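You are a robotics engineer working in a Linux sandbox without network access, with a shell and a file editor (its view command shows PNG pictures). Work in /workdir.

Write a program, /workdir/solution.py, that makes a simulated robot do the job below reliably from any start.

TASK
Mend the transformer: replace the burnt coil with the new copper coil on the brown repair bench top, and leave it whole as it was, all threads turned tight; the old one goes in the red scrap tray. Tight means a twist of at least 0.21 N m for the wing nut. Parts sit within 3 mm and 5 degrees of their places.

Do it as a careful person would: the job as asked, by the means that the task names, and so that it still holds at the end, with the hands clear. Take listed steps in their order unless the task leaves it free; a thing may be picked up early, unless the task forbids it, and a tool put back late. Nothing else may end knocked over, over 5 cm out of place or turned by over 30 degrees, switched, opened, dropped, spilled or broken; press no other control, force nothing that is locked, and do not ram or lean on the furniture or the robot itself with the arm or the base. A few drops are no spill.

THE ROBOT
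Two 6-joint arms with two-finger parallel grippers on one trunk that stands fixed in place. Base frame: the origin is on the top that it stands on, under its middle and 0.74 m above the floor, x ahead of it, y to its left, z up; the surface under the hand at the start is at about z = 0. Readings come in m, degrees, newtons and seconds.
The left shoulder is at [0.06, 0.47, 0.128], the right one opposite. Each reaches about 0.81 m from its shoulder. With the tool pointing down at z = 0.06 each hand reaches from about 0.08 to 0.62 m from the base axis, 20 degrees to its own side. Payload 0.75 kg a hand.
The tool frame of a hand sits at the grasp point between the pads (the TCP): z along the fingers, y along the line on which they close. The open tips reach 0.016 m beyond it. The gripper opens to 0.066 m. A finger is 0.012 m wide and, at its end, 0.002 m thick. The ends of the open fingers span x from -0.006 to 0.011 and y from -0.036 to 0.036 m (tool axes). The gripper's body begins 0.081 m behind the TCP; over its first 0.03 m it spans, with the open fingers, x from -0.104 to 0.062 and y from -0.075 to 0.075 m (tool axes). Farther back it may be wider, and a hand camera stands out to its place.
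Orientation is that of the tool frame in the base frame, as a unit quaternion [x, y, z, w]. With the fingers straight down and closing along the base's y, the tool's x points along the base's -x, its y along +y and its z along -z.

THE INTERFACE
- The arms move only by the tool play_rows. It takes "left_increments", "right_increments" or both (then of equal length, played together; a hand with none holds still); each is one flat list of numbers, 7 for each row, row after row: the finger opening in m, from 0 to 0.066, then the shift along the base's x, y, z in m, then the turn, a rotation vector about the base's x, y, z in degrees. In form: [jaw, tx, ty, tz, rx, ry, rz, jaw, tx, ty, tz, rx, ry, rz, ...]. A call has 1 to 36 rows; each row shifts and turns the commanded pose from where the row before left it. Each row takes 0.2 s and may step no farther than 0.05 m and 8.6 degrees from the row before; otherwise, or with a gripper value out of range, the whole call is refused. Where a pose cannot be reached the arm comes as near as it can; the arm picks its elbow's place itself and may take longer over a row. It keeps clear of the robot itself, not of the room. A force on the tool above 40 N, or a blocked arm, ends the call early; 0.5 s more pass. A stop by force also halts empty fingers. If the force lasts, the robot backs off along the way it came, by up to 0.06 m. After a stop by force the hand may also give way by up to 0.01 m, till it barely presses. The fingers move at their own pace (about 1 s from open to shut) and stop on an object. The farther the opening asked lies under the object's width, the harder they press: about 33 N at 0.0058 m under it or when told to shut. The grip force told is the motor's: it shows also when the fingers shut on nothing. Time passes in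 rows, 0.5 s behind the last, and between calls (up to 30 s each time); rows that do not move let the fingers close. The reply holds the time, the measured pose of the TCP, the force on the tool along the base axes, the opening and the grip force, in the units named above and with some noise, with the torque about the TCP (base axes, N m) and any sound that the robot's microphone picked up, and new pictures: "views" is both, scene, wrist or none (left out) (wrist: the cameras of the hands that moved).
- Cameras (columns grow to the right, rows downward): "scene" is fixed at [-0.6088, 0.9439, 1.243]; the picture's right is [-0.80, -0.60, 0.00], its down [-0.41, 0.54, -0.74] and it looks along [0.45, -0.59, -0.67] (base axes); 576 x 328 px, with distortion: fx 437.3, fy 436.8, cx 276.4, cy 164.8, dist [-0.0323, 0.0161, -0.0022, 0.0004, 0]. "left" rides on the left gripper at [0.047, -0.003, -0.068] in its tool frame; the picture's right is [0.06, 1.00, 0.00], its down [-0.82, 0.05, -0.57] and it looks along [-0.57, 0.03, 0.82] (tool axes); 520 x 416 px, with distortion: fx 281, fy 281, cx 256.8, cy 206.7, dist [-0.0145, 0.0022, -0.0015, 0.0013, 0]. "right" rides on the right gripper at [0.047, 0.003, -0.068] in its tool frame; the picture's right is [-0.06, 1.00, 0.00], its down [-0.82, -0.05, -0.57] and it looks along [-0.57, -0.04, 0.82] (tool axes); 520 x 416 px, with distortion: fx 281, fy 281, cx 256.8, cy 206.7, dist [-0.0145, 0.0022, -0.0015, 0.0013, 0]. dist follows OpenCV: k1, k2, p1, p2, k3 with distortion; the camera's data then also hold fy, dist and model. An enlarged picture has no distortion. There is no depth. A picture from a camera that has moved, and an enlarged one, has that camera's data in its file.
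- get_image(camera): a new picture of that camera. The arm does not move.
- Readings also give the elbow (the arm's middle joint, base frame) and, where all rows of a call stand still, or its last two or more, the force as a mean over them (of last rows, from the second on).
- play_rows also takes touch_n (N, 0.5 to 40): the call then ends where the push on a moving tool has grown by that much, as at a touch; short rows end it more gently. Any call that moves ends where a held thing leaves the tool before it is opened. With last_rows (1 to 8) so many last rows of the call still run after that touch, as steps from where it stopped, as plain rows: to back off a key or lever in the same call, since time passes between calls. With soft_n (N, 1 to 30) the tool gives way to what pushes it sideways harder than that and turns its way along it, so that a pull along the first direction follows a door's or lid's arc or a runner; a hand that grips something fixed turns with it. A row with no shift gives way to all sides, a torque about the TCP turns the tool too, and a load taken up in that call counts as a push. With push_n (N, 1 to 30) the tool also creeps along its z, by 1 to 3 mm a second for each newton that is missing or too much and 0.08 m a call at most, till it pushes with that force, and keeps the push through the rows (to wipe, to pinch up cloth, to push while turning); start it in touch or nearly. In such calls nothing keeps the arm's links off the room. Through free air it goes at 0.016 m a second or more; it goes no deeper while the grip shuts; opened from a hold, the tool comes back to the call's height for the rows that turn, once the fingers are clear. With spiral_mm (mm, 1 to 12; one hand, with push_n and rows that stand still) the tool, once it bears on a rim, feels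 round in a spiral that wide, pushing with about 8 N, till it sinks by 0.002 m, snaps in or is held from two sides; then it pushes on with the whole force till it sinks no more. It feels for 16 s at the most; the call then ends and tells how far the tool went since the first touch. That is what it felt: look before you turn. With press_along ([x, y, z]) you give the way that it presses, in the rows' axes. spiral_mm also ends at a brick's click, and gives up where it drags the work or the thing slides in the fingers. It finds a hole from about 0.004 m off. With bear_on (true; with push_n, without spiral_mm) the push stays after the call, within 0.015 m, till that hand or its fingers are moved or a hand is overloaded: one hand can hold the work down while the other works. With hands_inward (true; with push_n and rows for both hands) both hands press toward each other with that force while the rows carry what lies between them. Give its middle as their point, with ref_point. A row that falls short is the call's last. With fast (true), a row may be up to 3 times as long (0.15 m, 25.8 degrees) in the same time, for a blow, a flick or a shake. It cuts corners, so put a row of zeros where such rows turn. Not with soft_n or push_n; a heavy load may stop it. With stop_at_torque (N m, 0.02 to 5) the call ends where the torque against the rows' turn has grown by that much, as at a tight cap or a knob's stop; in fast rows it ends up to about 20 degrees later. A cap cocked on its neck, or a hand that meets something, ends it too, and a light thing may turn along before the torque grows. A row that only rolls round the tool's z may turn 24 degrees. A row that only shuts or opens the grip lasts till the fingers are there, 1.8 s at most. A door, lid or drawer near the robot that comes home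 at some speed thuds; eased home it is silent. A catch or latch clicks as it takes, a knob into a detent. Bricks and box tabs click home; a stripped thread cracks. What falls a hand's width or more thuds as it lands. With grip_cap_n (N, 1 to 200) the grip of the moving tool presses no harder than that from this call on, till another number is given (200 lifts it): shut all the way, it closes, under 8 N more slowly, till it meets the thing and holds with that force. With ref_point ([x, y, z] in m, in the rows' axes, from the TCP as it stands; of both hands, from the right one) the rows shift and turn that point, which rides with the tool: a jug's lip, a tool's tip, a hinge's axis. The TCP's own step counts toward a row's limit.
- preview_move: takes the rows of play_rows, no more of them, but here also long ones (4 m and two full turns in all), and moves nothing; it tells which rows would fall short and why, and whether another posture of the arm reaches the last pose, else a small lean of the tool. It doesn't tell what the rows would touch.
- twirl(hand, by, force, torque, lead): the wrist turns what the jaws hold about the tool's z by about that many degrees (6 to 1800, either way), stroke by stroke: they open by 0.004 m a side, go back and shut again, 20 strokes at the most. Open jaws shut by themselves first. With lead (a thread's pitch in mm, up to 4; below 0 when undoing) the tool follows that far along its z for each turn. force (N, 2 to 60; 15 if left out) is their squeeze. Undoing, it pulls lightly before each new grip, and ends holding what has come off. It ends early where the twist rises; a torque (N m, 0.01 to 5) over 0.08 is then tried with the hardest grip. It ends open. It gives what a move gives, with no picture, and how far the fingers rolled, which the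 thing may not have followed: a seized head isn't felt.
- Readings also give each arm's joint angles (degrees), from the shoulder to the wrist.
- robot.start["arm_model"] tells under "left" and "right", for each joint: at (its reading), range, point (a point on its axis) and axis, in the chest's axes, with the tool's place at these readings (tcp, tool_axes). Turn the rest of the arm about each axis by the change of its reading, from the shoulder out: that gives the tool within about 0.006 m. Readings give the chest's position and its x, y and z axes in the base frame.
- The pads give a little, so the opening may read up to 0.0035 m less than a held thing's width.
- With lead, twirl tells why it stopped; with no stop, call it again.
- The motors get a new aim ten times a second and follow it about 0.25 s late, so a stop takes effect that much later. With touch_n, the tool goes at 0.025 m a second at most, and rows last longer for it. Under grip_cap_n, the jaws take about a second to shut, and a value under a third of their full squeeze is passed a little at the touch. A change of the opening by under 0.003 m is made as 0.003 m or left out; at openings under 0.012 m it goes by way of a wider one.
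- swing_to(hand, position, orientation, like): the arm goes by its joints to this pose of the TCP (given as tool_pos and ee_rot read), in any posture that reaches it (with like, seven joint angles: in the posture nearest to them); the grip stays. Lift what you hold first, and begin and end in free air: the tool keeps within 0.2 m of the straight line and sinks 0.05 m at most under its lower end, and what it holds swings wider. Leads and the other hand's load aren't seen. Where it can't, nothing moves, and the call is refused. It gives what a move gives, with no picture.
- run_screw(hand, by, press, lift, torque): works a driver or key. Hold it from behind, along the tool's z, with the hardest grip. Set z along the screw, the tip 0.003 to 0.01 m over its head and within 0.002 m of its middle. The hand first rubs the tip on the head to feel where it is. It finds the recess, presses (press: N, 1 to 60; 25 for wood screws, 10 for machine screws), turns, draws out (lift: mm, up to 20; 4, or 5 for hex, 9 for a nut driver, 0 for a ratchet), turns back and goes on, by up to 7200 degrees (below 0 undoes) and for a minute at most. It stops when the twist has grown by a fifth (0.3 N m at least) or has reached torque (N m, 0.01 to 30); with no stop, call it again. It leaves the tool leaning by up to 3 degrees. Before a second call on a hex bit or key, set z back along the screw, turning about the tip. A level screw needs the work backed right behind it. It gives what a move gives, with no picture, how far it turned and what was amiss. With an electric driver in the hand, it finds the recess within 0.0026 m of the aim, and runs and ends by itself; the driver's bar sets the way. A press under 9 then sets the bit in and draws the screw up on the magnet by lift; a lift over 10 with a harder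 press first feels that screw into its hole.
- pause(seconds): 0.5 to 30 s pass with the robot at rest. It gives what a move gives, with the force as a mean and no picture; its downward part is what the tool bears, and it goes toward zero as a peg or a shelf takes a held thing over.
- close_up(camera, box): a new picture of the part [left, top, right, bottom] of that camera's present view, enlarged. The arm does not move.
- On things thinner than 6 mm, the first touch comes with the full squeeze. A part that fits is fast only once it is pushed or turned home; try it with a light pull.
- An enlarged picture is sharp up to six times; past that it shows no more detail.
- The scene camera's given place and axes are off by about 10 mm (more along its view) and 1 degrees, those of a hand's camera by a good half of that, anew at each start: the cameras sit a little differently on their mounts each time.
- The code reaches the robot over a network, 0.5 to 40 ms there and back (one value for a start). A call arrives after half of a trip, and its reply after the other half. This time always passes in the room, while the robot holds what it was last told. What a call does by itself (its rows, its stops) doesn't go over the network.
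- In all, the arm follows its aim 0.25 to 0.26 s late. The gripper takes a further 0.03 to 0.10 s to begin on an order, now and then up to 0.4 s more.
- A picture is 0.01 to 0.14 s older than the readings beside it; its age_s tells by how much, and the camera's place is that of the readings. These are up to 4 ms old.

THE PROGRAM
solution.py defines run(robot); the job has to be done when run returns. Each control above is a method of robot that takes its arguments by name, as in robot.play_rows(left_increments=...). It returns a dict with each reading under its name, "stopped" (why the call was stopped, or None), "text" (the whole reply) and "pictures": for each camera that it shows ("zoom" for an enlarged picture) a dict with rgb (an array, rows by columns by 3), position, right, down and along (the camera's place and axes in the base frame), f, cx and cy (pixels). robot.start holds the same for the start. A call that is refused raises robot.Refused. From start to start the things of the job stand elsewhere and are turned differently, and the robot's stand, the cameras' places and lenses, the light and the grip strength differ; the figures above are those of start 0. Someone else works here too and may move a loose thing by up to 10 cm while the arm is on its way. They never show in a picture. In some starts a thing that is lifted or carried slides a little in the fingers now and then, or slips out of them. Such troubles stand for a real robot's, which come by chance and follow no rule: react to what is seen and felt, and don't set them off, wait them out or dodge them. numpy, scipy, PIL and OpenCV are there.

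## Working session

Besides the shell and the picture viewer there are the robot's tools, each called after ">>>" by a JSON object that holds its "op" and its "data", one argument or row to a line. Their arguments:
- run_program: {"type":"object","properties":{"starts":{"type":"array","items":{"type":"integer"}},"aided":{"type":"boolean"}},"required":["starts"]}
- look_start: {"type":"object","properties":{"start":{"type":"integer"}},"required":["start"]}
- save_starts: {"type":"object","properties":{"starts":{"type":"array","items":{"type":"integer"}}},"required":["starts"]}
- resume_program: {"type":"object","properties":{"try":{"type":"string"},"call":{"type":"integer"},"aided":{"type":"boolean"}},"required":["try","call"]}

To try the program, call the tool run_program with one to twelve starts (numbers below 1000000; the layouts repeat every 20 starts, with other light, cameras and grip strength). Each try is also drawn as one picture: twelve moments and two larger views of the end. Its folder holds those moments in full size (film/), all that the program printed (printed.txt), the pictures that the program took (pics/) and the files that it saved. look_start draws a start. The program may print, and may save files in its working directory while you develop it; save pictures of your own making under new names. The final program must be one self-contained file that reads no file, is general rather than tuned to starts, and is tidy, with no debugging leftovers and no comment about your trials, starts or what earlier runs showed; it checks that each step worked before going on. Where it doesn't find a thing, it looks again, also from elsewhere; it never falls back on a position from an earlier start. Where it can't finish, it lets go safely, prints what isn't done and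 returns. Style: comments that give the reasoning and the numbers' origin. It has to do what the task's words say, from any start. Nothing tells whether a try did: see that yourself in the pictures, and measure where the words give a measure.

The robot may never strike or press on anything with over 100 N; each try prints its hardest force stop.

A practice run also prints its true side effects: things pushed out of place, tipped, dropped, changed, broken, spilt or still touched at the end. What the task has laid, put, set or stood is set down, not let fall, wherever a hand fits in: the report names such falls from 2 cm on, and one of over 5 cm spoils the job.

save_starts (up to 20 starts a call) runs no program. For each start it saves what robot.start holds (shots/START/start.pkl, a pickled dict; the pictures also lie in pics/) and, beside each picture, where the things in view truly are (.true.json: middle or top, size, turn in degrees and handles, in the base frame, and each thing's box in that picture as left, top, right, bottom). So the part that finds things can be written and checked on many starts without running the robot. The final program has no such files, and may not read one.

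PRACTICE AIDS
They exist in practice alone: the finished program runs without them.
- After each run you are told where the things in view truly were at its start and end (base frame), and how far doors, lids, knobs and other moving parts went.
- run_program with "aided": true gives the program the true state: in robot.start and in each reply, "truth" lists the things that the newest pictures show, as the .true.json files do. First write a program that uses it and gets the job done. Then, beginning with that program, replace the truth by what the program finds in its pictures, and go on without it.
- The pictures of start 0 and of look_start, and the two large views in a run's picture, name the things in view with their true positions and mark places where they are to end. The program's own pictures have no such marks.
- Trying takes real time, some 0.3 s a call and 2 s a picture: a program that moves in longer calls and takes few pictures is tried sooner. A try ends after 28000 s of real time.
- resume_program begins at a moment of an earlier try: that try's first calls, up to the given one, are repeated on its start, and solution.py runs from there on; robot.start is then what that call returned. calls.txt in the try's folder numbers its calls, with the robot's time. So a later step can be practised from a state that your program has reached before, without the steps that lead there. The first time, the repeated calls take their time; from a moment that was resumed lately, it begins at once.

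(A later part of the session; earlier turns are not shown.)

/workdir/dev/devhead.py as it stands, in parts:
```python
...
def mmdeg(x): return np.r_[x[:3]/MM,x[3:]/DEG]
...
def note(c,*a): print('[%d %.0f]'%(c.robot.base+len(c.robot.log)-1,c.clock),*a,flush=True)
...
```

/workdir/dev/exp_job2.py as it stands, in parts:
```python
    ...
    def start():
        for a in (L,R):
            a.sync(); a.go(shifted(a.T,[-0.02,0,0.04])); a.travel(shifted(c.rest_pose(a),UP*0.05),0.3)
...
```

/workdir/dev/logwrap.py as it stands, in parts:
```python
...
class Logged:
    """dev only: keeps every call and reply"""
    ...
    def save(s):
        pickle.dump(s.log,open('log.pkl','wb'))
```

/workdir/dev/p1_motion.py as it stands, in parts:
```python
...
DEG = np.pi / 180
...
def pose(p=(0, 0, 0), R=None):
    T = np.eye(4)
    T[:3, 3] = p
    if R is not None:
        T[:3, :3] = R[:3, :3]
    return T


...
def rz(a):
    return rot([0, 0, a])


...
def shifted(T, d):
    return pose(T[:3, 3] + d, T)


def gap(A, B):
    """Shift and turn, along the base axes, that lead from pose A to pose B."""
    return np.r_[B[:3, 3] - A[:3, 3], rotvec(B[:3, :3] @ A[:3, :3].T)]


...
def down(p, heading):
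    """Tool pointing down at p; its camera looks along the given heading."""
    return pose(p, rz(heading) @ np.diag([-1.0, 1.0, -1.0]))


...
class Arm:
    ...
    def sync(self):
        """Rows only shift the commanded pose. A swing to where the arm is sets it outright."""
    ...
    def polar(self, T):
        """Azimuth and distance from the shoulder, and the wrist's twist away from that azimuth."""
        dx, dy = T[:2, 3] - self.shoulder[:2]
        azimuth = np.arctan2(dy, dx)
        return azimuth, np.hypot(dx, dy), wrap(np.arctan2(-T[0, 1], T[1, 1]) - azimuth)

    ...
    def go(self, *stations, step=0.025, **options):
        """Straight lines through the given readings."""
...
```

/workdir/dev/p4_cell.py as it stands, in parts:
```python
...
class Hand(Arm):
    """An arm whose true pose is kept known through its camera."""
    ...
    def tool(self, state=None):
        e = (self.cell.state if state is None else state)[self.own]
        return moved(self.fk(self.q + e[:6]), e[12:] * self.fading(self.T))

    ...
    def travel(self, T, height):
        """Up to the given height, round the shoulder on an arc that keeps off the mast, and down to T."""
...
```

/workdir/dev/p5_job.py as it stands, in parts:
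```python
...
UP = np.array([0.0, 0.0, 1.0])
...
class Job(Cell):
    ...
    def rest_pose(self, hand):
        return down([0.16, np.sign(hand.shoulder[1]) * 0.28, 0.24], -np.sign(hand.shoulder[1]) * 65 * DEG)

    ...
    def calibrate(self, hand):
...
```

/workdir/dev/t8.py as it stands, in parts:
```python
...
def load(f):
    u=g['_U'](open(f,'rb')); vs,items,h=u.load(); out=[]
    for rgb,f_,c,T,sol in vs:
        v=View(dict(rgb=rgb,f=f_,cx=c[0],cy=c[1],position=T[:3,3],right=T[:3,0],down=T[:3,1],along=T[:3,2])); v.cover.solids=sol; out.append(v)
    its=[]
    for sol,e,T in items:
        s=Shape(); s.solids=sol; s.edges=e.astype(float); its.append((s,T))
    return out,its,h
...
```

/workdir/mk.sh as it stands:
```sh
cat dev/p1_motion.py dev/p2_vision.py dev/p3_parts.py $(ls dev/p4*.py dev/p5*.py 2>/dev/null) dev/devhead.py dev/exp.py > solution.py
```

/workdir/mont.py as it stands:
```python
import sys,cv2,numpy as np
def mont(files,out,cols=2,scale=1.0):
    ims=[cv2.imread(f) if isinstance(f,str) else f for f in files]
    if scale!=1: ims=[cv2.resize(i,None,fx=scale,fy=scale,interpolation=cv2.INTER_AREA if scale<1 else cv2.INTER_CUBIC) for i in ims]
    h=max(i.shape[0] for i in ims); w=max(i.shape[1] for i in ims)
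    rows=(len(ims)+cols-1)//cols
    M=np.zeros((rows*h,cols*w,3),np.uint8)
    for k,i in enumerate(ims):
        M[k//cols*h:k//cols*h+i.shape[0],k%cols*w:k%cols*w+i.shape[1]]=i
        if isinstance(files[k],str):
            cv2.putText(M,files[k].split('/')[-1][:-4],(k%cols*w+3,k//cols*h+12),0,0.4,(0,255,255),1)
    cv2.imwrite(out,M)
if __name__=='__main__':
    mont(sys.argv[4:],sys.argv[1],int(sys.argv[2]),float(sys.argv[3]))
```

>>> {"op": "resume_program", "data": {
  "try": "026_start3",
  "call": 641,
  "aided": true
}}

```text
start 3: the program ran to its end; ended at 1022 s after 147 calls; force stops 0; side effects: none; picture: runs/027_start3/film.png
truly, at the start (base frame, m): copper coil middle [0.155, 0.015, 0.056], turned -90.0 degrees; copper coil middle [0.052, -0.159, 0.03], turned -130.0 degrees; copper coil middle [0.155, -0.095, 0.056], turned -90.0 degrees; laminated bar middle [0.155, -0.04, 0.088], turned -90.0 degrees; clamp channel middle [0.155, -0.04, 0.093], turned -90.0 degrees; wing nut middle [0.155, 0.046, 0.107], turned -90.0 degrees; wing nut middle [0.155, -0.126, 0.107], turned -90.0 degrees; burnt coil middle [0.155, -0.04, 0.056], turned -90.0 degrees; red scrap tray top [0.185, 0.235, 0.004], turned -90.0 degrees; leaflet middle [0.406, -0.135, 0.133], turned -106.0 degrees; red scrap tray middle [0.185, 0.235, 0.015], turned -90.0 degrees; transformer core middle [0.155, -0.04, 0.057], turned -90.0 degrees
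truly, at the end (base frame, m): copper coil middle [0.155, 0.015, 0.056], turned -90.0 degrees; copper coil middle [0.155, -0.04, 0.056], turned -90.0 degrees; copper coil middle [0.155, -0.095, 0.056], turned -90.0 degrees; laminated bar middle [0.155, -0.041, 0.088], turned -90.0 degrees; clamp channel middle [0.155, -0.041, 0.093], turned -90.0 degrees; wing nut middle [0.155, 0.046, 0.107], turned -145.0 degrees; wing nut middle [0.155, -0.126, 0.107], turned 34.0 degrees; burnt coil middle [0.184, 0.237, 0.034], turned -90.0 degrees; red scrap tray top [0.185, 0.235, 0.004], turned -90.0 degrees; transformer core middle [0.155, -0.04, 0.057], turned -90.0 degrees; red scrap tray middle [0.185, 0.235, 0.015], turned -90.0 degrees; leaflet middle [0.406, -0.135, 0.133], turned -106.0 degrees
45.0, 109.0]
[740 992] None q7 -9.8 lead 0.99 0.17 0.011 [ 0.24  1.91 -0.01] [ 0.04 -0.45  0.77] [-90.0, -145.0, 105.0]
[742 993] None q7 -5.6 lead 0.77 0.16 0.011 [0.87 3.04 1.72] [-0.07 -0.37  0.76] [-90.0, -145.0, 102.0]
[744 994] None q7 -2.1 lead 1.30 0.2 0.011 [-0.13  1.39 -0.14] [-0.06 -0.36  0.78] [-90.0, -145.0, 98.0]
[746 995] None q7 2.2 lead 0.99 0.18 0.011 [0.31 1.51 0.01] [-0.06 -0.36  0.78] [-90.0, -145.0, 94.0]
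[748 996] None q7 5.8 lead 1.39 0.23 0.011 [ 0.23  1.   -0.04] [-0.05 -0.35  0.8 ] [-90.0, -145.0, 90.0]
[750 997] None q7 10.1 lead 1.07 0.27 0.0113 [-0.44 -1.04 -0.11] [-0.16 -0.26  0.79] [-90.0, -145.0, 87.0]
[752 999] None q7 13.9 lead 1.32 0.27 0.0113 [-0.14  0.61  0.34] [-0.15 -0.24  0.8 ] [-90.0, -145.0, 83.0]
[754 1000] None q7 17.6 lead 1.61 0.22 0.0113 [0.2  1.65 0.02] [-0.15 -0.24  0.8 ] [-90.0, -145.0, 80.0]
[756 1001] None q7 21.5 lead 1.71 0.36 0.0113 [-0.89 -1.96 -0.75] [-0.16 -0.16  0.81] [-90.0, -145.0, 76.0]
[758 1002] None q7 25.6 lead 1.58 0.34 0.0113 [ 0.89  2.2  -0.1 ] [-0.15 -0.14  0.81] [-90.0, -145.0, 72.0]
[760 1003] None q7 29.1 lead 2.08 0.38 0.0113 [0.98 2.9  1.33] [-0.15 -0.14  0.82] [-90.0, -145.0, 69.0]
[762 1004] None q7 33.1 lead 2.09 0.36 0.0113 [0.78 2.18 0.94] [-0.25 -0.14  0.81] [-90.0, -145.0, 66.0]
[764 1006] None q7 36.8 lead 2.39 0.45 0.0113 [0.46 4.14 2.34] [-0.25 -0.05  0.81] [-90.0, -145.0, 62.0]
[766 1007] None q7 40.8 lead 2.40 0.52 0.0116 [-0.46 -1.92 -0.08] [-0.25 -0.05  0.79] [-90.0, -145.0, 59.0]
[768 1008] None q7 44.7 lead 2.47 0.55 0.0116 [-0.18 -1.53 -0.05] [-0.25 -0.05  0.79] [-90.0, -145.0, 55.0]
[770 1009] None q7 48.4 lead 2.79 0.6 0.0116 [-0.34 -1.44  0.01] [-0.25 -0.06  0.79] [-90.0, -145.0, 51.0]
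[772 1010] None q7 53.0 lead 2.22 0.56 0.0119 [ 0.29 -1.81  0.27] [-0.06 -0.05  0.78] [-90.0, -145.0, 48.0]
[774 1012] None q7 56.9 lead 2.28 0.47 0.0125 [ 1.12 -1.5  -0.27] [ 0.34 -0.06  0.77] [-90.0, -145.0, 48.0]
[776 1013] None q7 60.7 lead 2.44 0.52 0.013 [ 0.98 -4.   -1.34] [ 0.66 -0.35  0.86] [-90.0, -145.0, 47.0]
[778 1014] None q7 64.1 lead 3.11 0.67 0.0136 [ 0.96 -3.44  0.19] [ 1.03 -0.46  0.95] [-90.0, -145.0, 46.0]
[780 1015] None q7 67.9 lead 3.27 0.74 0.0136 [ 0.56 -3.34  0.14] [ 1.03 -0.46  0.94] [-90.0, -145.0, 43.0]
[782 1016] None q7 72.0 lead 3.19 0.74 0.0136 [2.6  0.4  0.42] [ 1.03 -0.59  0.91] [-90.0, -145.0, 39.0]
[784 1018] None q7 76.0 lead 3.15 0.79 0.0136 [ 2.02 -1.19 -0.1 ] [ 1.03 -0.69  0.9 ] [-90.0, -145.0, 35.0]
== checkpoint tightR call 788 t 1021.7
```

```bash
cd /workdir && d=$(ls -d runs/* | tail -1); echo $d; grep -v "   core\|   met\|see wing" $d/printed.txt | cut -c1-150 | sed 's/None//'
```

```text
runs/027_start3
place 5 [-0.21 -0.69 -0.11  0.26 -0.42 -0.06]
0.0119 28.7
[650 920]  q7 16.2 lead -0.56 0.04 0.0119 [ 2.62 -7.41  0.97] [ 0.19 -0.28 -0.1 ] [-90.0, -61.0, 134.0]
[652 921]  q7 12.2 lead -0.54 0.04 0.0119 [ 2.19 -7.82  1.15] [ 0.19 -0.27 -0.09] [-90.0, -65.0, 134.0]
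[654 922]  q7 8.1 lead -0.44 0.05 0.0119 [ 0.54 -4.78 -0.26] [ 0.18 -0.28  0.01] [-90.0, -69.0, 134.0]
[656 923]  q7 4.2 lead -0.51 0.06 0.0119 [ 1.89 -9.27  2.16] [ 0.18 -0.27 -0.06] [-90.0, -72.0, 134.0]
[658 924]  q7 0.1 lead -0.43 0.03 0.0119 [ 0.96 -5.86  0.28] [ 0.18 -0.26 -0.05] [-90.0, -76.0, 134.0]
[660 926]  q7 -3.9 lead -0.42 0.02 0.0119 [ 2.26 -9.71  2.29] [ 0.17 -0.27 -0.05] [-90.0, -80.0, 134.0]
[662 927]  q7 -7.8 lead -0.52 0.12 0.0119 [ 0.56 -4.27  0.1 ] [ 0.17 -0.28 -0.04] [-90.0, -84.0, 134.0]
[664 928]  q7 -11.8 lead -0.50 0.09 0.0119 [ 0.29 -4.37  0.13] [ 0.17 -0.26 -0.03] [-90.0, -88.0, 134.0]
[666 929]  q7 -15.9 lead -0.42 0.06 0.0119 [ 0.45 -6.41 -0.08] [ 0.08 -0.18 -0.02] [-90.0, -92.0, 134.0]
[668 930]  q7 -19.8 lead -0.51 0.09 0.0119 [ 1.8  -8.13  0.12] [ 0.07 -0.19 -0.01] [-90.0, -96.0, 134.0]
[670 932]  q7 -23.4 lead -0.89 0.1 0.0119 [ 1.76 -8.39 -0.43] [ 0.06 -0.16 -0.01] [-90.0, -99.0, 134.0]
[672 933]  q7 -27.4 lead -0.94 0.13 0.0119 [ 1.39 -5.38  0.16] [ 0.08 -0.07  0.01] [-90.0, -102.0, 134.0]
[674 934]  q7 -31.7 lead -0.62 0.09 0.0116 [ 0.1  -1.02  0.18] [ 0.17 -0.06  0.01] [-90.0, -103.0, 134.0]
[676 935]  q7 -35.6 lead -0.70 0.04 0.0116 [ 0.41 -1.24 -0.38] [ 0.17 -0.07  0.03] [-90.0, -103.0, 134.0]
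[678 936]  q7 -40.1 lead -0.23 -0.01 0.0113 [ 0.85 -5.    0.08] [ 0.16 -0.08  0.04] [-90.0, -103.0, 134.0]
[680 938]  q7 -44.0 lead -0.29 0.08 0.0113 [-0.03  0.21 -0.34] [0.26 0.13 0.05] [-90.0, -104.0, 134.0]
[682 939]  q7 -47.7 lead -0.58 0.07 0.011 [ 0.15 -0.7   0.23] [0.36 0.13 0.15] [-90.0, -106.0, 134.0]
[684 940]  q7 -51.8 lead -0.53 0.1 0.011 [ 0.53 -5.57 -0.29] [0.36 0.21 0.15] [-90.0, -110.0, 134.0]
[686 941]  q7 -55.3 lead -1.00 0.16 0.011 [ 0.04  2.28 -0.18] [0.36 0.23 0.07] [-90.0, -113.0, 134.0]
[688 942]  q7 -59.2 lead -1.11 0.18 0.011 [ 0.15 -0.72 -0.04] [0.46 0.23 0.17] [-90.0, -117.0, 134.0]
[690 944]  q7 -63.2 lead -1.10 0.16 0.0113 [ 0.04 -0.79  0.45] [0.46 0.14 0.18] [-90.0, -121.0, 134.0]
[692 945]  q7 -67.4 lead -0.90 0.2 0.0113 [ 0.14  1.34 -0.63] [0.46 0.13 0.19] [-90.0, -124.0, 134.0]
[694 946]  q7 -70.9 lead -1.40 0.27 0.0113 [ 0.27 -1.04  0.22] [0.46 0.12 0.2 ] [-90.0, -127.0, 134.0]
[696 947]  q7 -74.8 lead -1.49 0.27 0.0113 [ 0.11 -0.62 -0.07] [0.45 0.13 0.2 ] [-90.0, -131.0, 134.0]
[698 948]  q7 -78.7 lead -1.60 0.31 0.0113 [-1.7   4.06 -0.04] [0.45 0.13 0.21] [-90.0, -134.0, 134.0]
[700 949]  q7 -82.4 lead -1.90 0.4 0.0113 [-1.93  6.91 -1.35] [0.46 0.13 0.21] [-90.0, -137.0, 134.0]
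[702 951]  q7 -86.4 lead -1.89 0.41 0.0113 [-1.72  4.24 -0.4 ] [0.55 0.11 0.21] [-90.0, -141.0, 134.0]
[704 952]  q7 -90.3 lead -2.02 0.47 0.0113 [-1.68  4.6  -0.41] [0.55 0.11 0.21] [-90.0, -144.0, 134.0]
== checkpoint tightL call 708 t 955.9
[712 970]    gauge 0.55 n24 0.09
place 0 [-0.03 -0.6   0.37 -0.27  0.33 -0.  ]
0.0116 28.3
[718 978]  q7 -53.7 lead 0.95 0.09 0.0116 [-0.72 -1.05 -0.18] [ 0.4  -0.17  0.7 ] [-90.0, -145.0, 134.0]
[720 980]  q7 -49.3 lead 0.51 0.07 0.0116 [-0.36  1.09  0.19] [ 0.4  -0.27  0.79] [-90.0, -145.0, 134.0]
[722 981]  q7 -45.4 lead 0.60 0.0 0.011 [-0.81 -1.06  0.05] [ 0.41 -0.46  0.81] [-90.0, -145.0, 134.0]
[724 982]  q7 -41.1 lead 0.32 0.05 0.011 [ 0.27  1.88 -0.27] [ 0.4  -0.47  0.8 ] [-90.0, -145.0, 134.0]
[726 983]  q7 -37.8 lead 0.98 0.12 0.011 [-0.52 -0.22  0.25] [ 0.41 -0.46  0.82] [-90.0, -145.0, 132.0]
[728 984]  q7 -33.7 lead 0.90 0.08 0.011 [1.14 4.97 0.15] [ 0.32 -0.45  0.83] [-90.0, -145.0, 128.0]
[730 986]  q7 -29.8 lead 1.02 0.09 0.011 [1.16 5.52 3.68] [ 0.31 -0.48  0.74] [-90.0, -145.0, 124.0]
[732 987]  q7 -25.7 lead 0.85 0.1 0.011 [0.74 5.58 3.56] [ 0.22 -0.47  0.74] [-90.0, -145.0, 120.0]
[734 988]  q7 -21.8 lead 1.00 0.13 0.011 [-0.21  1.97  0.43] [ 0.22 -0.46  0.75] [-90.0, -145.0, 117.0]
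[736 989]  q7 -17.6 lead 0.82 0.18 0.011 [0.3  1.71 0.09] [ 0.13 -0.46  0.76] [-90.0, -145.0, 113.0]
[738 990]  q7 -13.7 lead 0.87 0.12 0.011 [ 0.49  2.2  -0.31] [ 0.03 -0.37  0.76] [-90.0, -145.0, 109.0]
[740 992]  q7 -9.8 lead 0.99 0.17 0.011 [ 0.24  1.91 -0.01] [ 0.04 -0.45  0.77] [-90.0, -145.0, 105.0]
[742 993]  q7 -5.6 lead 0.77 0.16 0.011 [0.87 3.04 1.72] [-0.07 -0.37  0.76] [-90.0, -145.0, 102.0]
[744 994]  q7 -2.1 lead 1.30 0.2 0.011 [-0.13  1.39 -0.14] [-0.06 -0.36  0.78] [-90.0, -145.0, 98.0]
[746 995]  q7 2.2 lead 0.99 0.18 0.011 [0.31 1.51 0.01] [-0.06 -0.36  0.78] [-90.0, -145.0, 94.0]
[748 996]  q7 5.8 lead 1.39 0.23 0.011 [ 0.23  1.   -0.04] [-0.05 -0.35  0.8 ] [-90.0, -145.0, 90.0]
[750 997]  q7 10.1 lead 1.07 0.27 0.0113 [-0.44 -1.04 -0.11] [-0.16 -0.26  0.79] [-90.0, -145.0, 87.0]
[752 999]  q7 13.9 lead 1.32 0.27 0.0113 [-0.14  0.61  0.34] [-0.15 -0.24  0.8 ] [-90.0, -145.0, 83.0]
[754 1000]  q7 17.6 lead 1.61 0.22 0.0113 [0.2  1.65 0.02] [-0.15 -0.24  0.8 ] [-90.0, -145.0, 80.0]
[756 1001]  q7 21.5 lead 1.71 0.36 0.0113 [-0.89 -1.96 -0.75] [-0.16 -0.16  0.81] [-90.0, -145.0, 76.0]
[758 1002]  q7 25.6 lead 1.58 0.34 0.0113 [ 0.89  2.2  -0.1 ] [-0.15 -0.14  0.81] [-90.0, -145.0, 72.0]
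[760 1003]  q7 29.1 lead 2.08 0.38 0.0113 [0.98 2.9  1.33] [-0.15 -0.14  0.82] [-90.0, -145.0, 69.0]
[762 1004]  q7 33.1 lead 2.09 0.36 0.0113 [0.78 2.18 0.94] [-0.25 -0.14  0.81] [-90.0, -145.0, 66.0]
[764 1006]  q7 36.8 lead 2.39 0.45 0.0113 [0.46 4.14 2.34] [-0.25 -0.05  0.81] [-90.0, -145.0, 62.0]
[766 1007]  q7 40.8 lead 2.40 0.52 0.0116 [-0.46 -1.92 -0.08] [-0.25 -0.05  0.79] [-90.0, -145.0, 59.0]
[768 1008]  q7 44.7 lead 2.47 0.55 0.0116 [-0.18 -1.53 -0.05] [-0.25 -0.05  0.79] [-90.0, -145.0, 55.0]
[770 1009]  q7 48.4 lead 2.79 0.6 0.0116 [-0.34 -1.44  0.01] [-0.25 -0.06  0.79] [-90.0, -145.0, 51.0]
[772 1010]  q7 53.0 lead 2.22 0.56 0.0119 [ 0.29 -1.81  0.27] [-0.06 -0.05  0.78] [-90.0, -145.0, 48.0]
[774 1012]  q7 56.9 lead 2.28 0.47 0.0125 [ 1.12 -1.5  -0.27] [ 0.34 -0.06  0.77] [-90.0, -145.0, 48.0]
[776 1013]  q7 60.7 lead 2.44 0.52 0.013 [ 0.98 -4.   -1.34] [ 0.66 -0.35  0.86] [-90.0, -145.0, 47.0]
[778 1014]  q7 64.1 lead 3.11 0.67 0.0136 [ 0.96 -3.44  0.19] [ 1.03 -0.46  0.95] [-90.0, -145.0, 46.0]
[780 1015]  q7 67.9 lead 3.27 0.74 0.0136 [ 0.56 -3.34  0.14] [ 1.03 -0.46  0.94] [-90.0, -145.0, 43.0]
[782 1016]  q7 72.0 lead 3.19 0.74 0.0136 [2.6  0.4  0.42] [ 1.03 -0.59  0.91] [-90.0, -145.0, 39.0]
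[784 1018]  q7 76.0 lead 3.15 0.79 0.0136 [ 2.02 -1.19 -0.1 ] [ 1.03 -0.69  0.9 ] [-90.0, -145.0, 35.0]
== checkpoint tightR call 788 t 1021.7
```

```bash
cd /workdir && cat dev/util.py; python3 - <<'EOF'
import pickle,json,numpy as np
np.set_printoptions(precision=3,suppress=True,linewidth=200)
s=pickle.load(open('shots/0/start.pkl','rb'))
print(s['arm_model']['left']['range'],s['arm_model']['right']['range'])
import glob
for k in range(20):
    T={}
    for f in glob.glob(f'shots/{k}/**/*.true.json',recursive=True):
        d=json.load(open(f)); d=d if isinstance(d,list) else d.get('things',d)
        for t in d:
            c=t.get('centre') or t.get('middle') or t.get('top')
            if t['name']=='copper coil' and c[2]>0.04: continue
            T[t['name']]=(c,t.get('yaw'))
    c=T.get('clamp channel',T.get('transformer core'))[0]
    print(k,c[:2],'rL %.3f rR %.3f'%(np.hypot(c[0]-.06,c[1]-.47),np.hypot(c[0]-.06,c[1]+.47)),'coil',T.get('copper coil'),'leaf',T.get('leaflet'),[n for n in T if n not in('copper coil','leaflet','clamp channel','transformer core','wing nut','laminated bar','burnt coil','red scrap tray')])
EOF
```

```text
import sys,pickle,json,glob,time,os
sys.path.insert(0,'/workdir')
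from mont import mont
np.set_printoptions(precision=2,suppress=True,linewidth=200)
def loadpic(f):
    p=json.load(open(f[:-4]+'.json')); p['rgb']=cv2.imread(f)[:,:,::-1]; return p
def draw(view,items,k=2):
    im=cv2.resize(view.rgb[:,:,::-1],None,fx=k,fy=k,interpolation=cv2.INTER_CUBIC)
    for i,(shape,T) in enumerate(items):
        P,D=view.outline(shape,T,most=900)
        for u in view.project(apply(T,P)): cv2.circle(im,tuple(np.round(((u+0.5)*k-0.5)*16).astype(int)),12,[(255,0,0),(0,255,0),(255,0,255),(0,255,255)][i%4],-1,cv2.LINE_AA,4)
    return im
[[-175.0, 175.0], [-104.0, 70.0], [0.0, 0.0], [2.0, 178.0], [-175.0, 175.0], [-105.0, 126.0], [-175.0, 175.0]] [[-175.0, 175.0], [-104.0, 70.0], [0.0, 0.0], [2.0, 178.0], [-175.0, 175.0], [-105.0, 126.0], [-175.0, 175.0]]
0 [0.155, -0.04] rL 0.519 rR 0.440 coil ([0.031, -0.209, 0.03], -157.0) leaf ([0.392, -0.133, 0.133], -88.0) []
1 [0.255, 0.01] rL 0.500 rR 0.518 coil ([0.2, -0.216, 0.03], -18.0) leaf ([0.508, 0.052, 0.133], -94.0) ['yellow wound tooth']
2 [0.155, -0.04] rL 0.519 rR 0.440 coil ([0.077, -0.316, 0.03], -47.0) leaf ([0.4, -0.2, 0.133], -76.0) []
3 [0.155, -0.04] rL 0.519 rR 0.440 coil ([0.052, -0.159, 0.03], -130.0) leaf ([0.406, -0.135, 0.133], -106.0) []
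4 [0.105, -0.09] rL 0.562 rR 0.383 coil ([0.122, -0.266, 0.03], 55.0) leaf ([0.305, -0.274, 0.133], -100.0) []
5 [0.205, 0.01] rL 0.482 rR 0.501 coil ([0.317, -0.06, 0.03], -166.0) leaf ([0.482, -0.03, 0.133], -83.0) []
6 [0.155, 0.01] rL 0.470 rR 0.489 coil ([0.107, -0.167, 0.03], 116.0) leaf ([0.366, -0.168, 0.133], -102.0) []
7 [0.205, -0.04] rL 0.530 rR 0.454 coil ([0.097, -0.31, 0.03], 82.0) leaf ([0.436, -0.092, 0.133], -101.0) []
8 [0.155, -0.04] rL 0.519 rR 0.440 coil ([-0.042, -0.162, 0.03], 56.0) leaf ([0.448, 0.033, 0.133], -97.0) []
9 [0.105, -0.09] rL 0.562 rR 0.383 coil ([-0.174, -0.218, 0.03], -142.0) leaf ([0.383, -0.009, 0.133], -79.0) []
10 [0.155, -0.04] rL 0.519 rR 0.440 coil ([0.048, -0.107, 0.03], 100.0) leaf ([0.336, -0.143, 0.133], -94.0) []
11 [0.155, -0.04] rL 0.519 rR 0.440 coil ([-0.037, -0.133, 0.03], 14.0) leaf ([0.353, -0.127, 0.133], -100.0) []
12 [0.255, 0.06] rL 0.454 rR 0.565 coil ([0.018, -0.11, 0.03], 168.0) leaf ([0.484, 0.09, 0.133], -86.0) []
13 [0.155, -0.04] rL 0.519 rR 0.440 coil ([0.08, -0.201, 0.03], -7.0) leaf ([0.398, -0.097, 0.133], -96.0) []
14 [0.255, -0.04] rL 0.546 rR 0.472 coil ([0.195, -0.374, 0.03], -38.0) leaf ([0.454, -0.175, 0.133], -90.0) ['yellow wound tooth']
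15 [0.105, -0.04] rL 0.512 rR 0.432 coil ([0.103, -0.25, 0.03], -10.0) leaf ([0.357, -0.127, 0.133], -92.0) []
16 [0.105, -0.09] rL 0.562 rR 0.383 coil ([0.004, -0.237, 0.03], -86.0) leaf ([0.307, -0.207, 0.133], -95.0) []
17 [0.205, -0.04] rL 0.530 rR 0.454 coil ([0.189, -0.233, 0.03], -156.0) leaf ([0.466, 0.028, 0.133], -99.0) []
18 [0.205, -0.09] rL 0.578 rR 0.407 coil ([-0.026, -0.24, 0.03], 18.0) leaf ([0.468, -0.118, 0.133], -96.0) []
19 [0.105, -0.04] rL 0.512 rR 0.432 coil ([0.04, -0.221, 0.03], -54.0) leaf ([0.276, -0.168, 0.133], -93.0) []
```

```bash
cd /workdir && cat > dev/exp.py <<'EOF'

def pack(v,hand): return dict(rgb=v.rgb,f=v.f,c=v.c,T=v.T,tool=hand.tool(),width=hand.width,side=hand.side)
def run(robot):
    import traceback
    robot=Logged(robot); out=dict(first=[],cal=[],scan=[],truth={})
    c=Job(robot); c.clock=0; L,R=c.hands['left'],c.hands['right']
    def tr():
        for t in robot.log[-1][2].get('truth',[]):
            if not(t['name']=='copper coil' and t['centre'][2]>0.04): out['truth'][t['name']]=t
    try:
        for a in (L,R):
            a.sync(); a.go(shifted(a.T,[-0.02,0,0.04])); a.travel(shifted(c.rest_pose(a),UP*0.06),0.3)
        for a in (L,R):
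            out['first'].append(pack(a.look()[0],a)); tr()
        core=out['truth']['clamp channel']['centre']
        c.core_guess=pose([core[0]+0.005,core[1]-0.005,0],rz(-np.pi/2))
        look=Hand.look
        def logged(s,*a,**k):
            v=look(s,*a,**k); tr()
            if k.get('whole',True): s.last=v[0]
            return v
        Hand.look=logged
        lp=Hand.learn_pose
        def learn(s,views,*a,**k):
            f=lp(s,views,*a,**k); out['cal'].append(pack(views[0],s)); return f
        Hand.learn_pose=learn
        for a in (L,R):
            c.calibrate(a); s=np.sign(a.shoulder[1])
            for x,tw in ((0.17,(-135,-45,45,135)),(-0.1,(135,45,-45,-135))):
                for t in tw:
                    p=[x,s*0.25,0.3]
                    st=a.travel(down(p,a.polar(pose(p))[0]+t*DEG),0.3)
                    out['scan'].append(pack(a.look()[0],a)); note(c,st,mmdeg(gap(down(p,a.polar(pose(p))[0]+t*DEG),a.tool())),a.q/DEG)
        out['core']=c.core()
    except Exception as e: traceback.print_exc(file=sys.stdout)
    finally:
        pickle.dump(out,open('survey.pkl','wb')); robot.save()
EOF
sh mk.sh
```

```text
(no output)
```

>>> {"op": "run_program", "data": {
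  "starts": [14,12],
  "aided": true
}}

```text
start 14: the program ran to its end; ended at 125 s after 58 calls; force stops 0; side effects: none; picture: runs/028_start14/film.png
truly, at the start (base frame, m): copper coil middle [0.255, 0.015, 0.056], turned -90.0 degrees; copper coil middle [0.195, -0.374, 0.03], turned -38.0 degrees; copper coil middle [0.255, -0.095, 0.056], turned -90.0 degrees; clamp channel middle [0.255, -0.04, 0.093], turned -90.0 degrees; wing nut middle [0.255, 0.046, 0.107], turned -90.0 degrees; wing nut middle [0.255, -0.126, 0.107], turned -90.0 degrees; burnt coil middle [0.255, -0.04, 0.056], turned -90.0 degrees; red scrap tray top [0.285, 0.235, 0.004], turned -90.0 degrees; leaflet middle [0.454, -0.175, 0.133], turned -90.0 degrees; transformer core middle [0.255, -0.04, 0.057], turned -90.0 degrees; red scrap tray middle [0.285, 0.235, 0.015], turned -90.0 degrees; yellow wound tooth middle [-0.015, -0.3, 0.034], turned -84.0 degrees
truly, at the end (base frame, m): copper coil middle [0.255, 0.015, 0.056], turned -90.0 degrees; copper coil middle [0.195, -0.374, 0.03], turned -38.0 degrees; copper coil middle [0.255, -0.095, 0.056], turned -90.0 degrees; laminated bar middle [0.255, -0.04, 0.088], turned -90.0 degrees; clamp channel middle [0.255, -0.04, 0.093], turned -90.0 degrees; wing nut middle [0.255, 0.046, 0.107], turned -90.0 degrees; wing nut middle [0.255, -0.126, 0.107], turned -90.0 degrees; burnt coil middle [0.255, -0.04, 0.056], turned -90.0 degrees; red scrap tray top [0.285, 0.235, 0.004], turned -90.0 degrees; red scrap tray middle [0.285, 0.235, 0.015], turned -90.0 degrees; yellow wound tooth middle [-0.015, -0.3, 0.034], turned -84.0 degrees; transformer core middle [0.255, -0.04, 0.057], turned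 -90.0 degrees
[12 15] mount 0.9450077699290065 pose 0.6885386222138389 [-4.61  0.71 -3.   -0.2  -2.57 -1.75]
[14 21] pose 0.7182013645050868 [ 0.59 -0.1   0.18  0.04  0.63  0.01]
[16 28] pose 0.6877333011439919 [-0.55  0.37  0.55 -0.14 -0.25  0.28]
[18 33] None [-0.14  0.43  0.43  0.08 -0.21 -0.02] [  64.19  -19.82   96.67   -2.14  101.84 -136.22]
[20 38] None [ 0.45  0.    0.11 -0.06  0.08  0.16] [ 63.82 -19.68  96.62  -1.8  101.82 -46.35]
[22 42] None [-0.35 -0.15  0.28 -0.03 -0.11  0.  ] [ 64.11 -19.77  96.66  -1.92 101.81  43.77]
[24 47] None [ 0.05 -0.07  0.19 -0.09 -0.04  0.25] [ 63.98 -19.8   96.7   -1.83 101.71 133.9 ]
[26 51] None [ 0.07 -0.57 -0.83  0.04  0.13 -0.02] [126.4  -14.97  92.63  -1.7  101.01 133.48]
[28 55] None [ 0.08  0.04  1.54 -0.22 -0.06 -0.18] [126.68 -15.    92.19  -2.01 101.44  43.53]
[30 60] None [ 0.07 -0.16 -1.73  0.04 -0.02  0.09] [126.55 -14.97  92.8   -1.9  100.99 -46.3 ]
[32 64] None [-0.11 -0.26  1.24 -0.14  0.09 -0.08] [ 126.6   -14.97   92.22   -1.91  101.29 -136.43]
[38 76] mount 0.8838262185157972 pose 0.6799396400613885 [ 1.83  5.52 -0.95  0.72 -2.04  0.9 ]
[40 81] pose 0.6424347306953078 [ 1.77  0.45  0.4   0.27  0.47 -0.22]
[42 89] pose 0.6837184848462693 [ 0.34  0.19  0.19 -0.25  0.71  0.27]
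[44 94] None [-0.75 -1.36  0.22  0.08  0.02 -0.16] [ 63.61 -19.92  96.48  -0.61 101.99 133.92]
[46 98] None [ 0.68  0.93 -0.03 -0.19  0.13 -0.07] [ 63.58 -19.26  95.98  -0.66 102.18  43.8 ]
[48 103] None [ 0.17 -0.94  0.02  0.03 -0.31 -0.16] [ 63.75 -19.85  96.47  -1.04 101.88 -46.03]
[50 107] None [ 0.17  0.64 -0.04  0.1   0.11 -0.01] [  63.59  -19.52   96.21   -0.61  101.87 -136.24]
[52 112] None [-0.89  2.   -0.85  0.09 -0.08 -0.25] [ 126.26  -14.5    91.9    -0.89  101.17 -135.98]
[54 116] None [ 1.11 -1.01  1.03  0.12 -0.05 -0.3 ] [126.28 -15.11  92.09  -0.88 101.61 -45.91]
[56 120] None [-1.17  0.71 -1.42 -0.32 -0.01  0.03] [126.24 -14.5   92.    -0.52 101.42  43.79]
[58 125] None [ 0.62 -0.4   1.8   0.42  0.21  0.03] [126.27 -15.2   92.03  -0.78 101.31 133.77]

start 12: the program ran to its end; ended at 130 s after 59 calls; force stops 0; side effects: none; picture: runs/028_start12/film.png
truly, at the start (base frame, m): copper coil middle [0.255, 0.115, 0.056], turned -90.0 degrees; copper coil middle [0.018, -0.11, 0.03], turned 168.0 degrees; copper coil middle [0.255, 0.005, 0.056], turned -90.0 degrees; clamp channel middle [0.255, 0.06, 0.093], turned -90.0 degrees; wing nut middle [0.255, -0.026, 0.107], turned -90.0 degrees; burnt coil middle [0.255, 0.06, 0.056], turned -90.0 degrees; red scrap tray top [0.285, 0.335, 0.004], turned -90.0 degrees; red scrap tray middle [0.285, 0.335, 0.015], turned -90.0 degrees; leaflet middle [0.484, 0.09, 0.133], turned -86.0 degrees; transformer core middle [0.255, 0.06, 0.057], turned -90.0 degrees
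truly, at the end (base frame, m): copper coil middle [0.255, 0.115, 0.056], turned -90.0 degrees; copper coil middle [0.018, -0.11, 0.03], turned 168.0 degrees; copper coil middle [0.255, 0.005, 0.056], turned -90.0 degrees; clamp channel middle [0.255, 0.06, 0.093], turned -90.0 degrees; wing nut middle [0.255, -0.026, 0.107], turned -90.0 degrees; burnt coil middle [0.255, 0.06, 0.056], turned -90.0 degrees; red scrap tray top [0.285, 0.335, 0.004], turned -90.0 degrees; red scrap tray middle [0.285, 0.335, 0.015], turned -90.0 degrees; yellow wound tooth middle [-0.015, -0.2, 0.034], turned -84.0 degrees; transformer core middle [0.255, 0.06, 0.057], turned -90.0 degrees; leaflet middle [0.484, 0.09, 0.133], turned -86.0 degrees
[13 18] mount 0.9790388220314441 pose 0.7525293820642819 [-0.97  9.29 -1.36  0.75  0.91 -7.94]
[15 23] pose 0.7121863757396852 [ 1.9  -0.25  1.1  -0.14 -0.   -0.14]
[17 31] pose 0.7654468218513291 [ 0.15 -0.07 -0.06 -0.26  0.09  0.17]
[19 36] None [-0.41 -0.06 -0.3  -0.05 -0.05 -0.08] [  63.59  -20.19   97.09    0.32  104.05 -141.75]
[21 41] None [ 0.03  0.07  1.09 -0.09 -0.04  0.29] [ 63.46 -20.13  96.76   0.34 104.36 -51.5 ]
[23 46] None [ 0.55  0.07 -0.28 -0.05 -0.13  0.02] [ 63.43 -20.15  97.05   0.31 104.09  38.18]
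[25 50] None [-0.48  0.47  0.5   0.11 -0.05  0.09] [ 63.61 -20.16  96.9    0.3  104.36 128.43]
[27 54] None [ 0.51 -0.55 -0.6  -0.15 -0.01 -0.15] [125.99 -15.41  92.91   0.3  103.41 127.99]
[29 58] None [-0.07  0.14  1.19 -0.08  0.24  0.13] [125.99 -15.43  92.58   0.55 103.73  38.32]
[31 63] None [ 0.92 -0.57  0.5  -0.15 -0.15  0.19] [126.   -15.34  92.64   0.12 103.77 -51.71]
[33 68] None [-0.23  0.36  0.19  0.03  0.02 -0.12] [ 126.14  -15.35   92.7     0.37  103.68 -141.83]
[39 80] mount 0.9339275345084811 pose 0.7115766943747431 [-5.65  4.04 -2.24  2.27 -0.19  0.16]
[41 85] pose 0.6847462543815601 [-1.35  0.19  0.44  0.29 -0.07 -0.01]
[43 93] pose 0.717255833518914 [-0.09 -0.12 -0.05 -0.14  0.51  0.19]
[45 98] None [ 0.25  0.31  0.7  -0.18  0.15 -0.02] [ 63.6  -19.79  96.66   1.08 101.38 134.81]
[47 103] None [ 0.23 -0.01  0.36  0.08 -0.11 -0.03] [ 63.68 -20.05  96.95   0.96 101.06  44.87]
[49 108] None [-0.44 -0.8   0.11 -0.17 -0.04  0.02] [ 63.82 -20.09  97.03   0.84 101.27 -45.06]
[51 112] None [ 0.62  0.43  0.03  0.39  0.06 -0.23] [  63.44  -20.14   97.09    1.19  100.74 -135.11]
[53 116] None [-0.57  1.46 -0.51  0.18  0.06 -0.05] [ 126.26  -15.14   92.76    0.9   100.21 -135.13]
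[55 121] None [-0.06 -0.44  0.5   0.06  0.    0.  ] [126.41 -15.32  92.73   0.92 100.61 -45.03]
[57 126] None [ 0.55 -0.28  0.61 -0.01 -0.11 -0.22] [126.29 -15.26  92.66   0.92 100.75  45.07]
[59 130] None [ 0.03 -0.36  0.69 -0.01  0.13 -0.06] [126.22 -15.34  92.71   1.13 100.57 134.9 ]
```

```bash
cd /workdir && cat > dev/s1.py <<'EOF'
import sys; sys.path.insert(0,'/workdir')
import pickle,cv2
from mont import mont
d=pickle.load(open(sys.argv[1]+'/survey.pkl','rb'))
mont([v['rgb'][:,:,::-1] for v in d['first']+d['cal'][:1]+d['cal'][3:4]+d['scan']],'/tmp/m.png',4,0.9)
EOF
python3 dev/s1.py runs/028_start14
```

```text
(no output)
```

View /tmp/m.png

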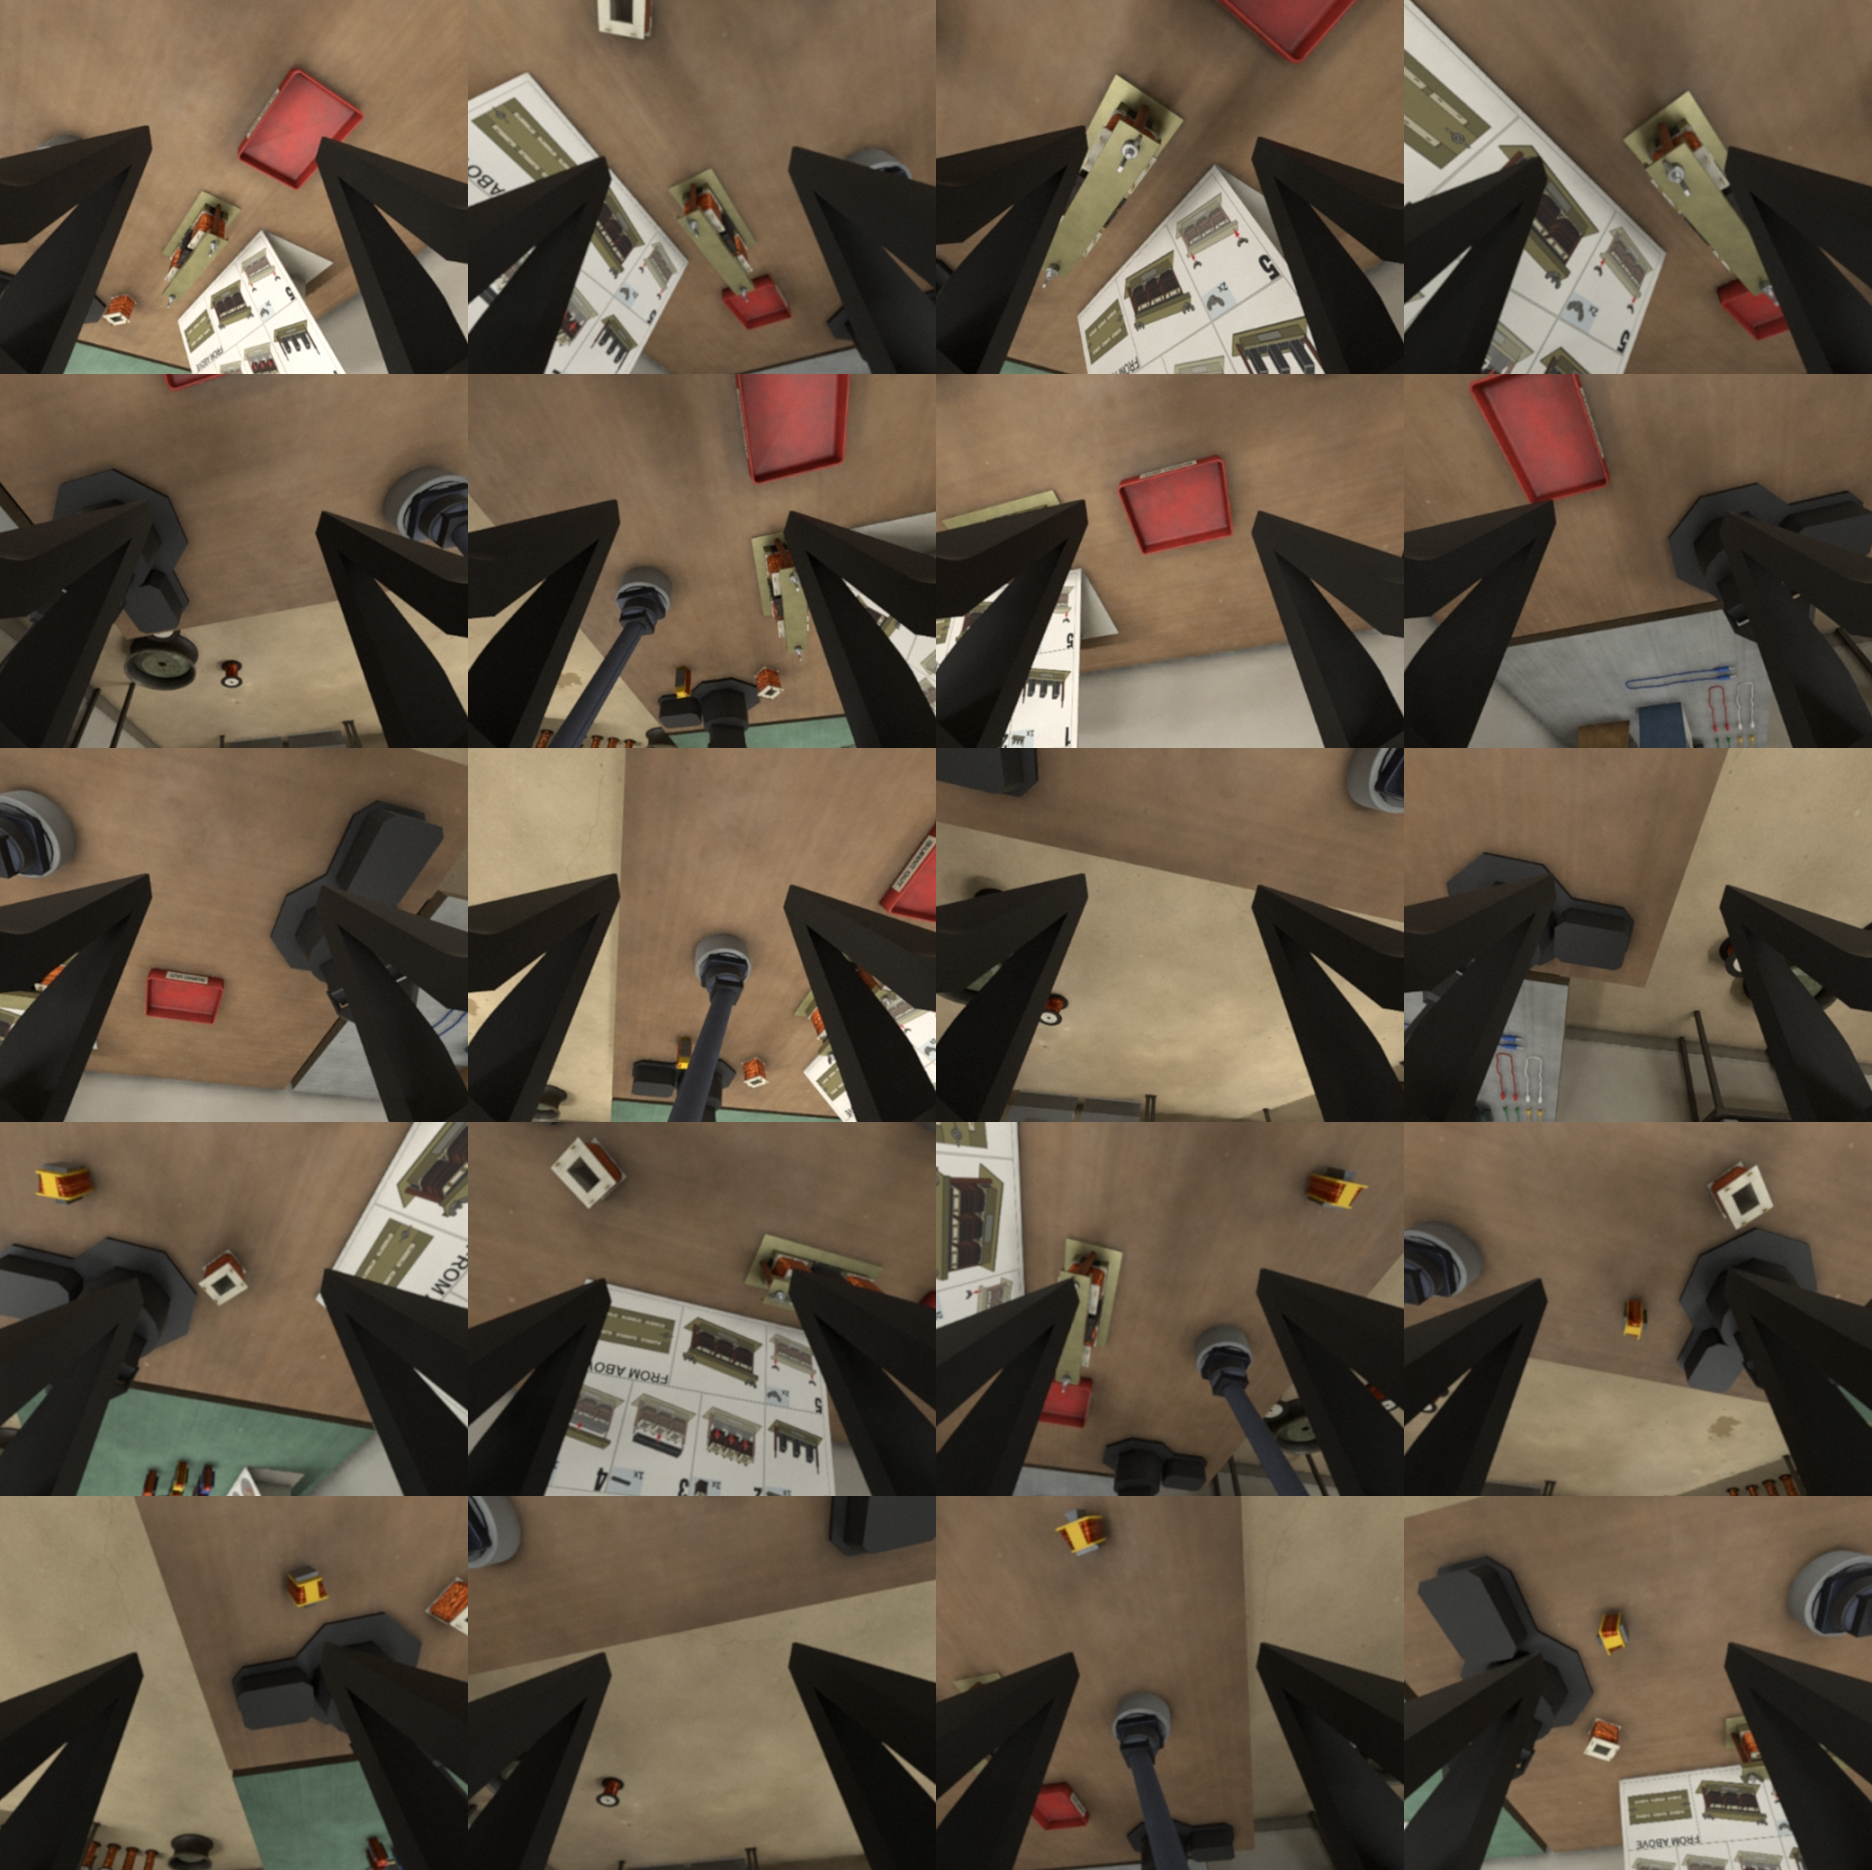

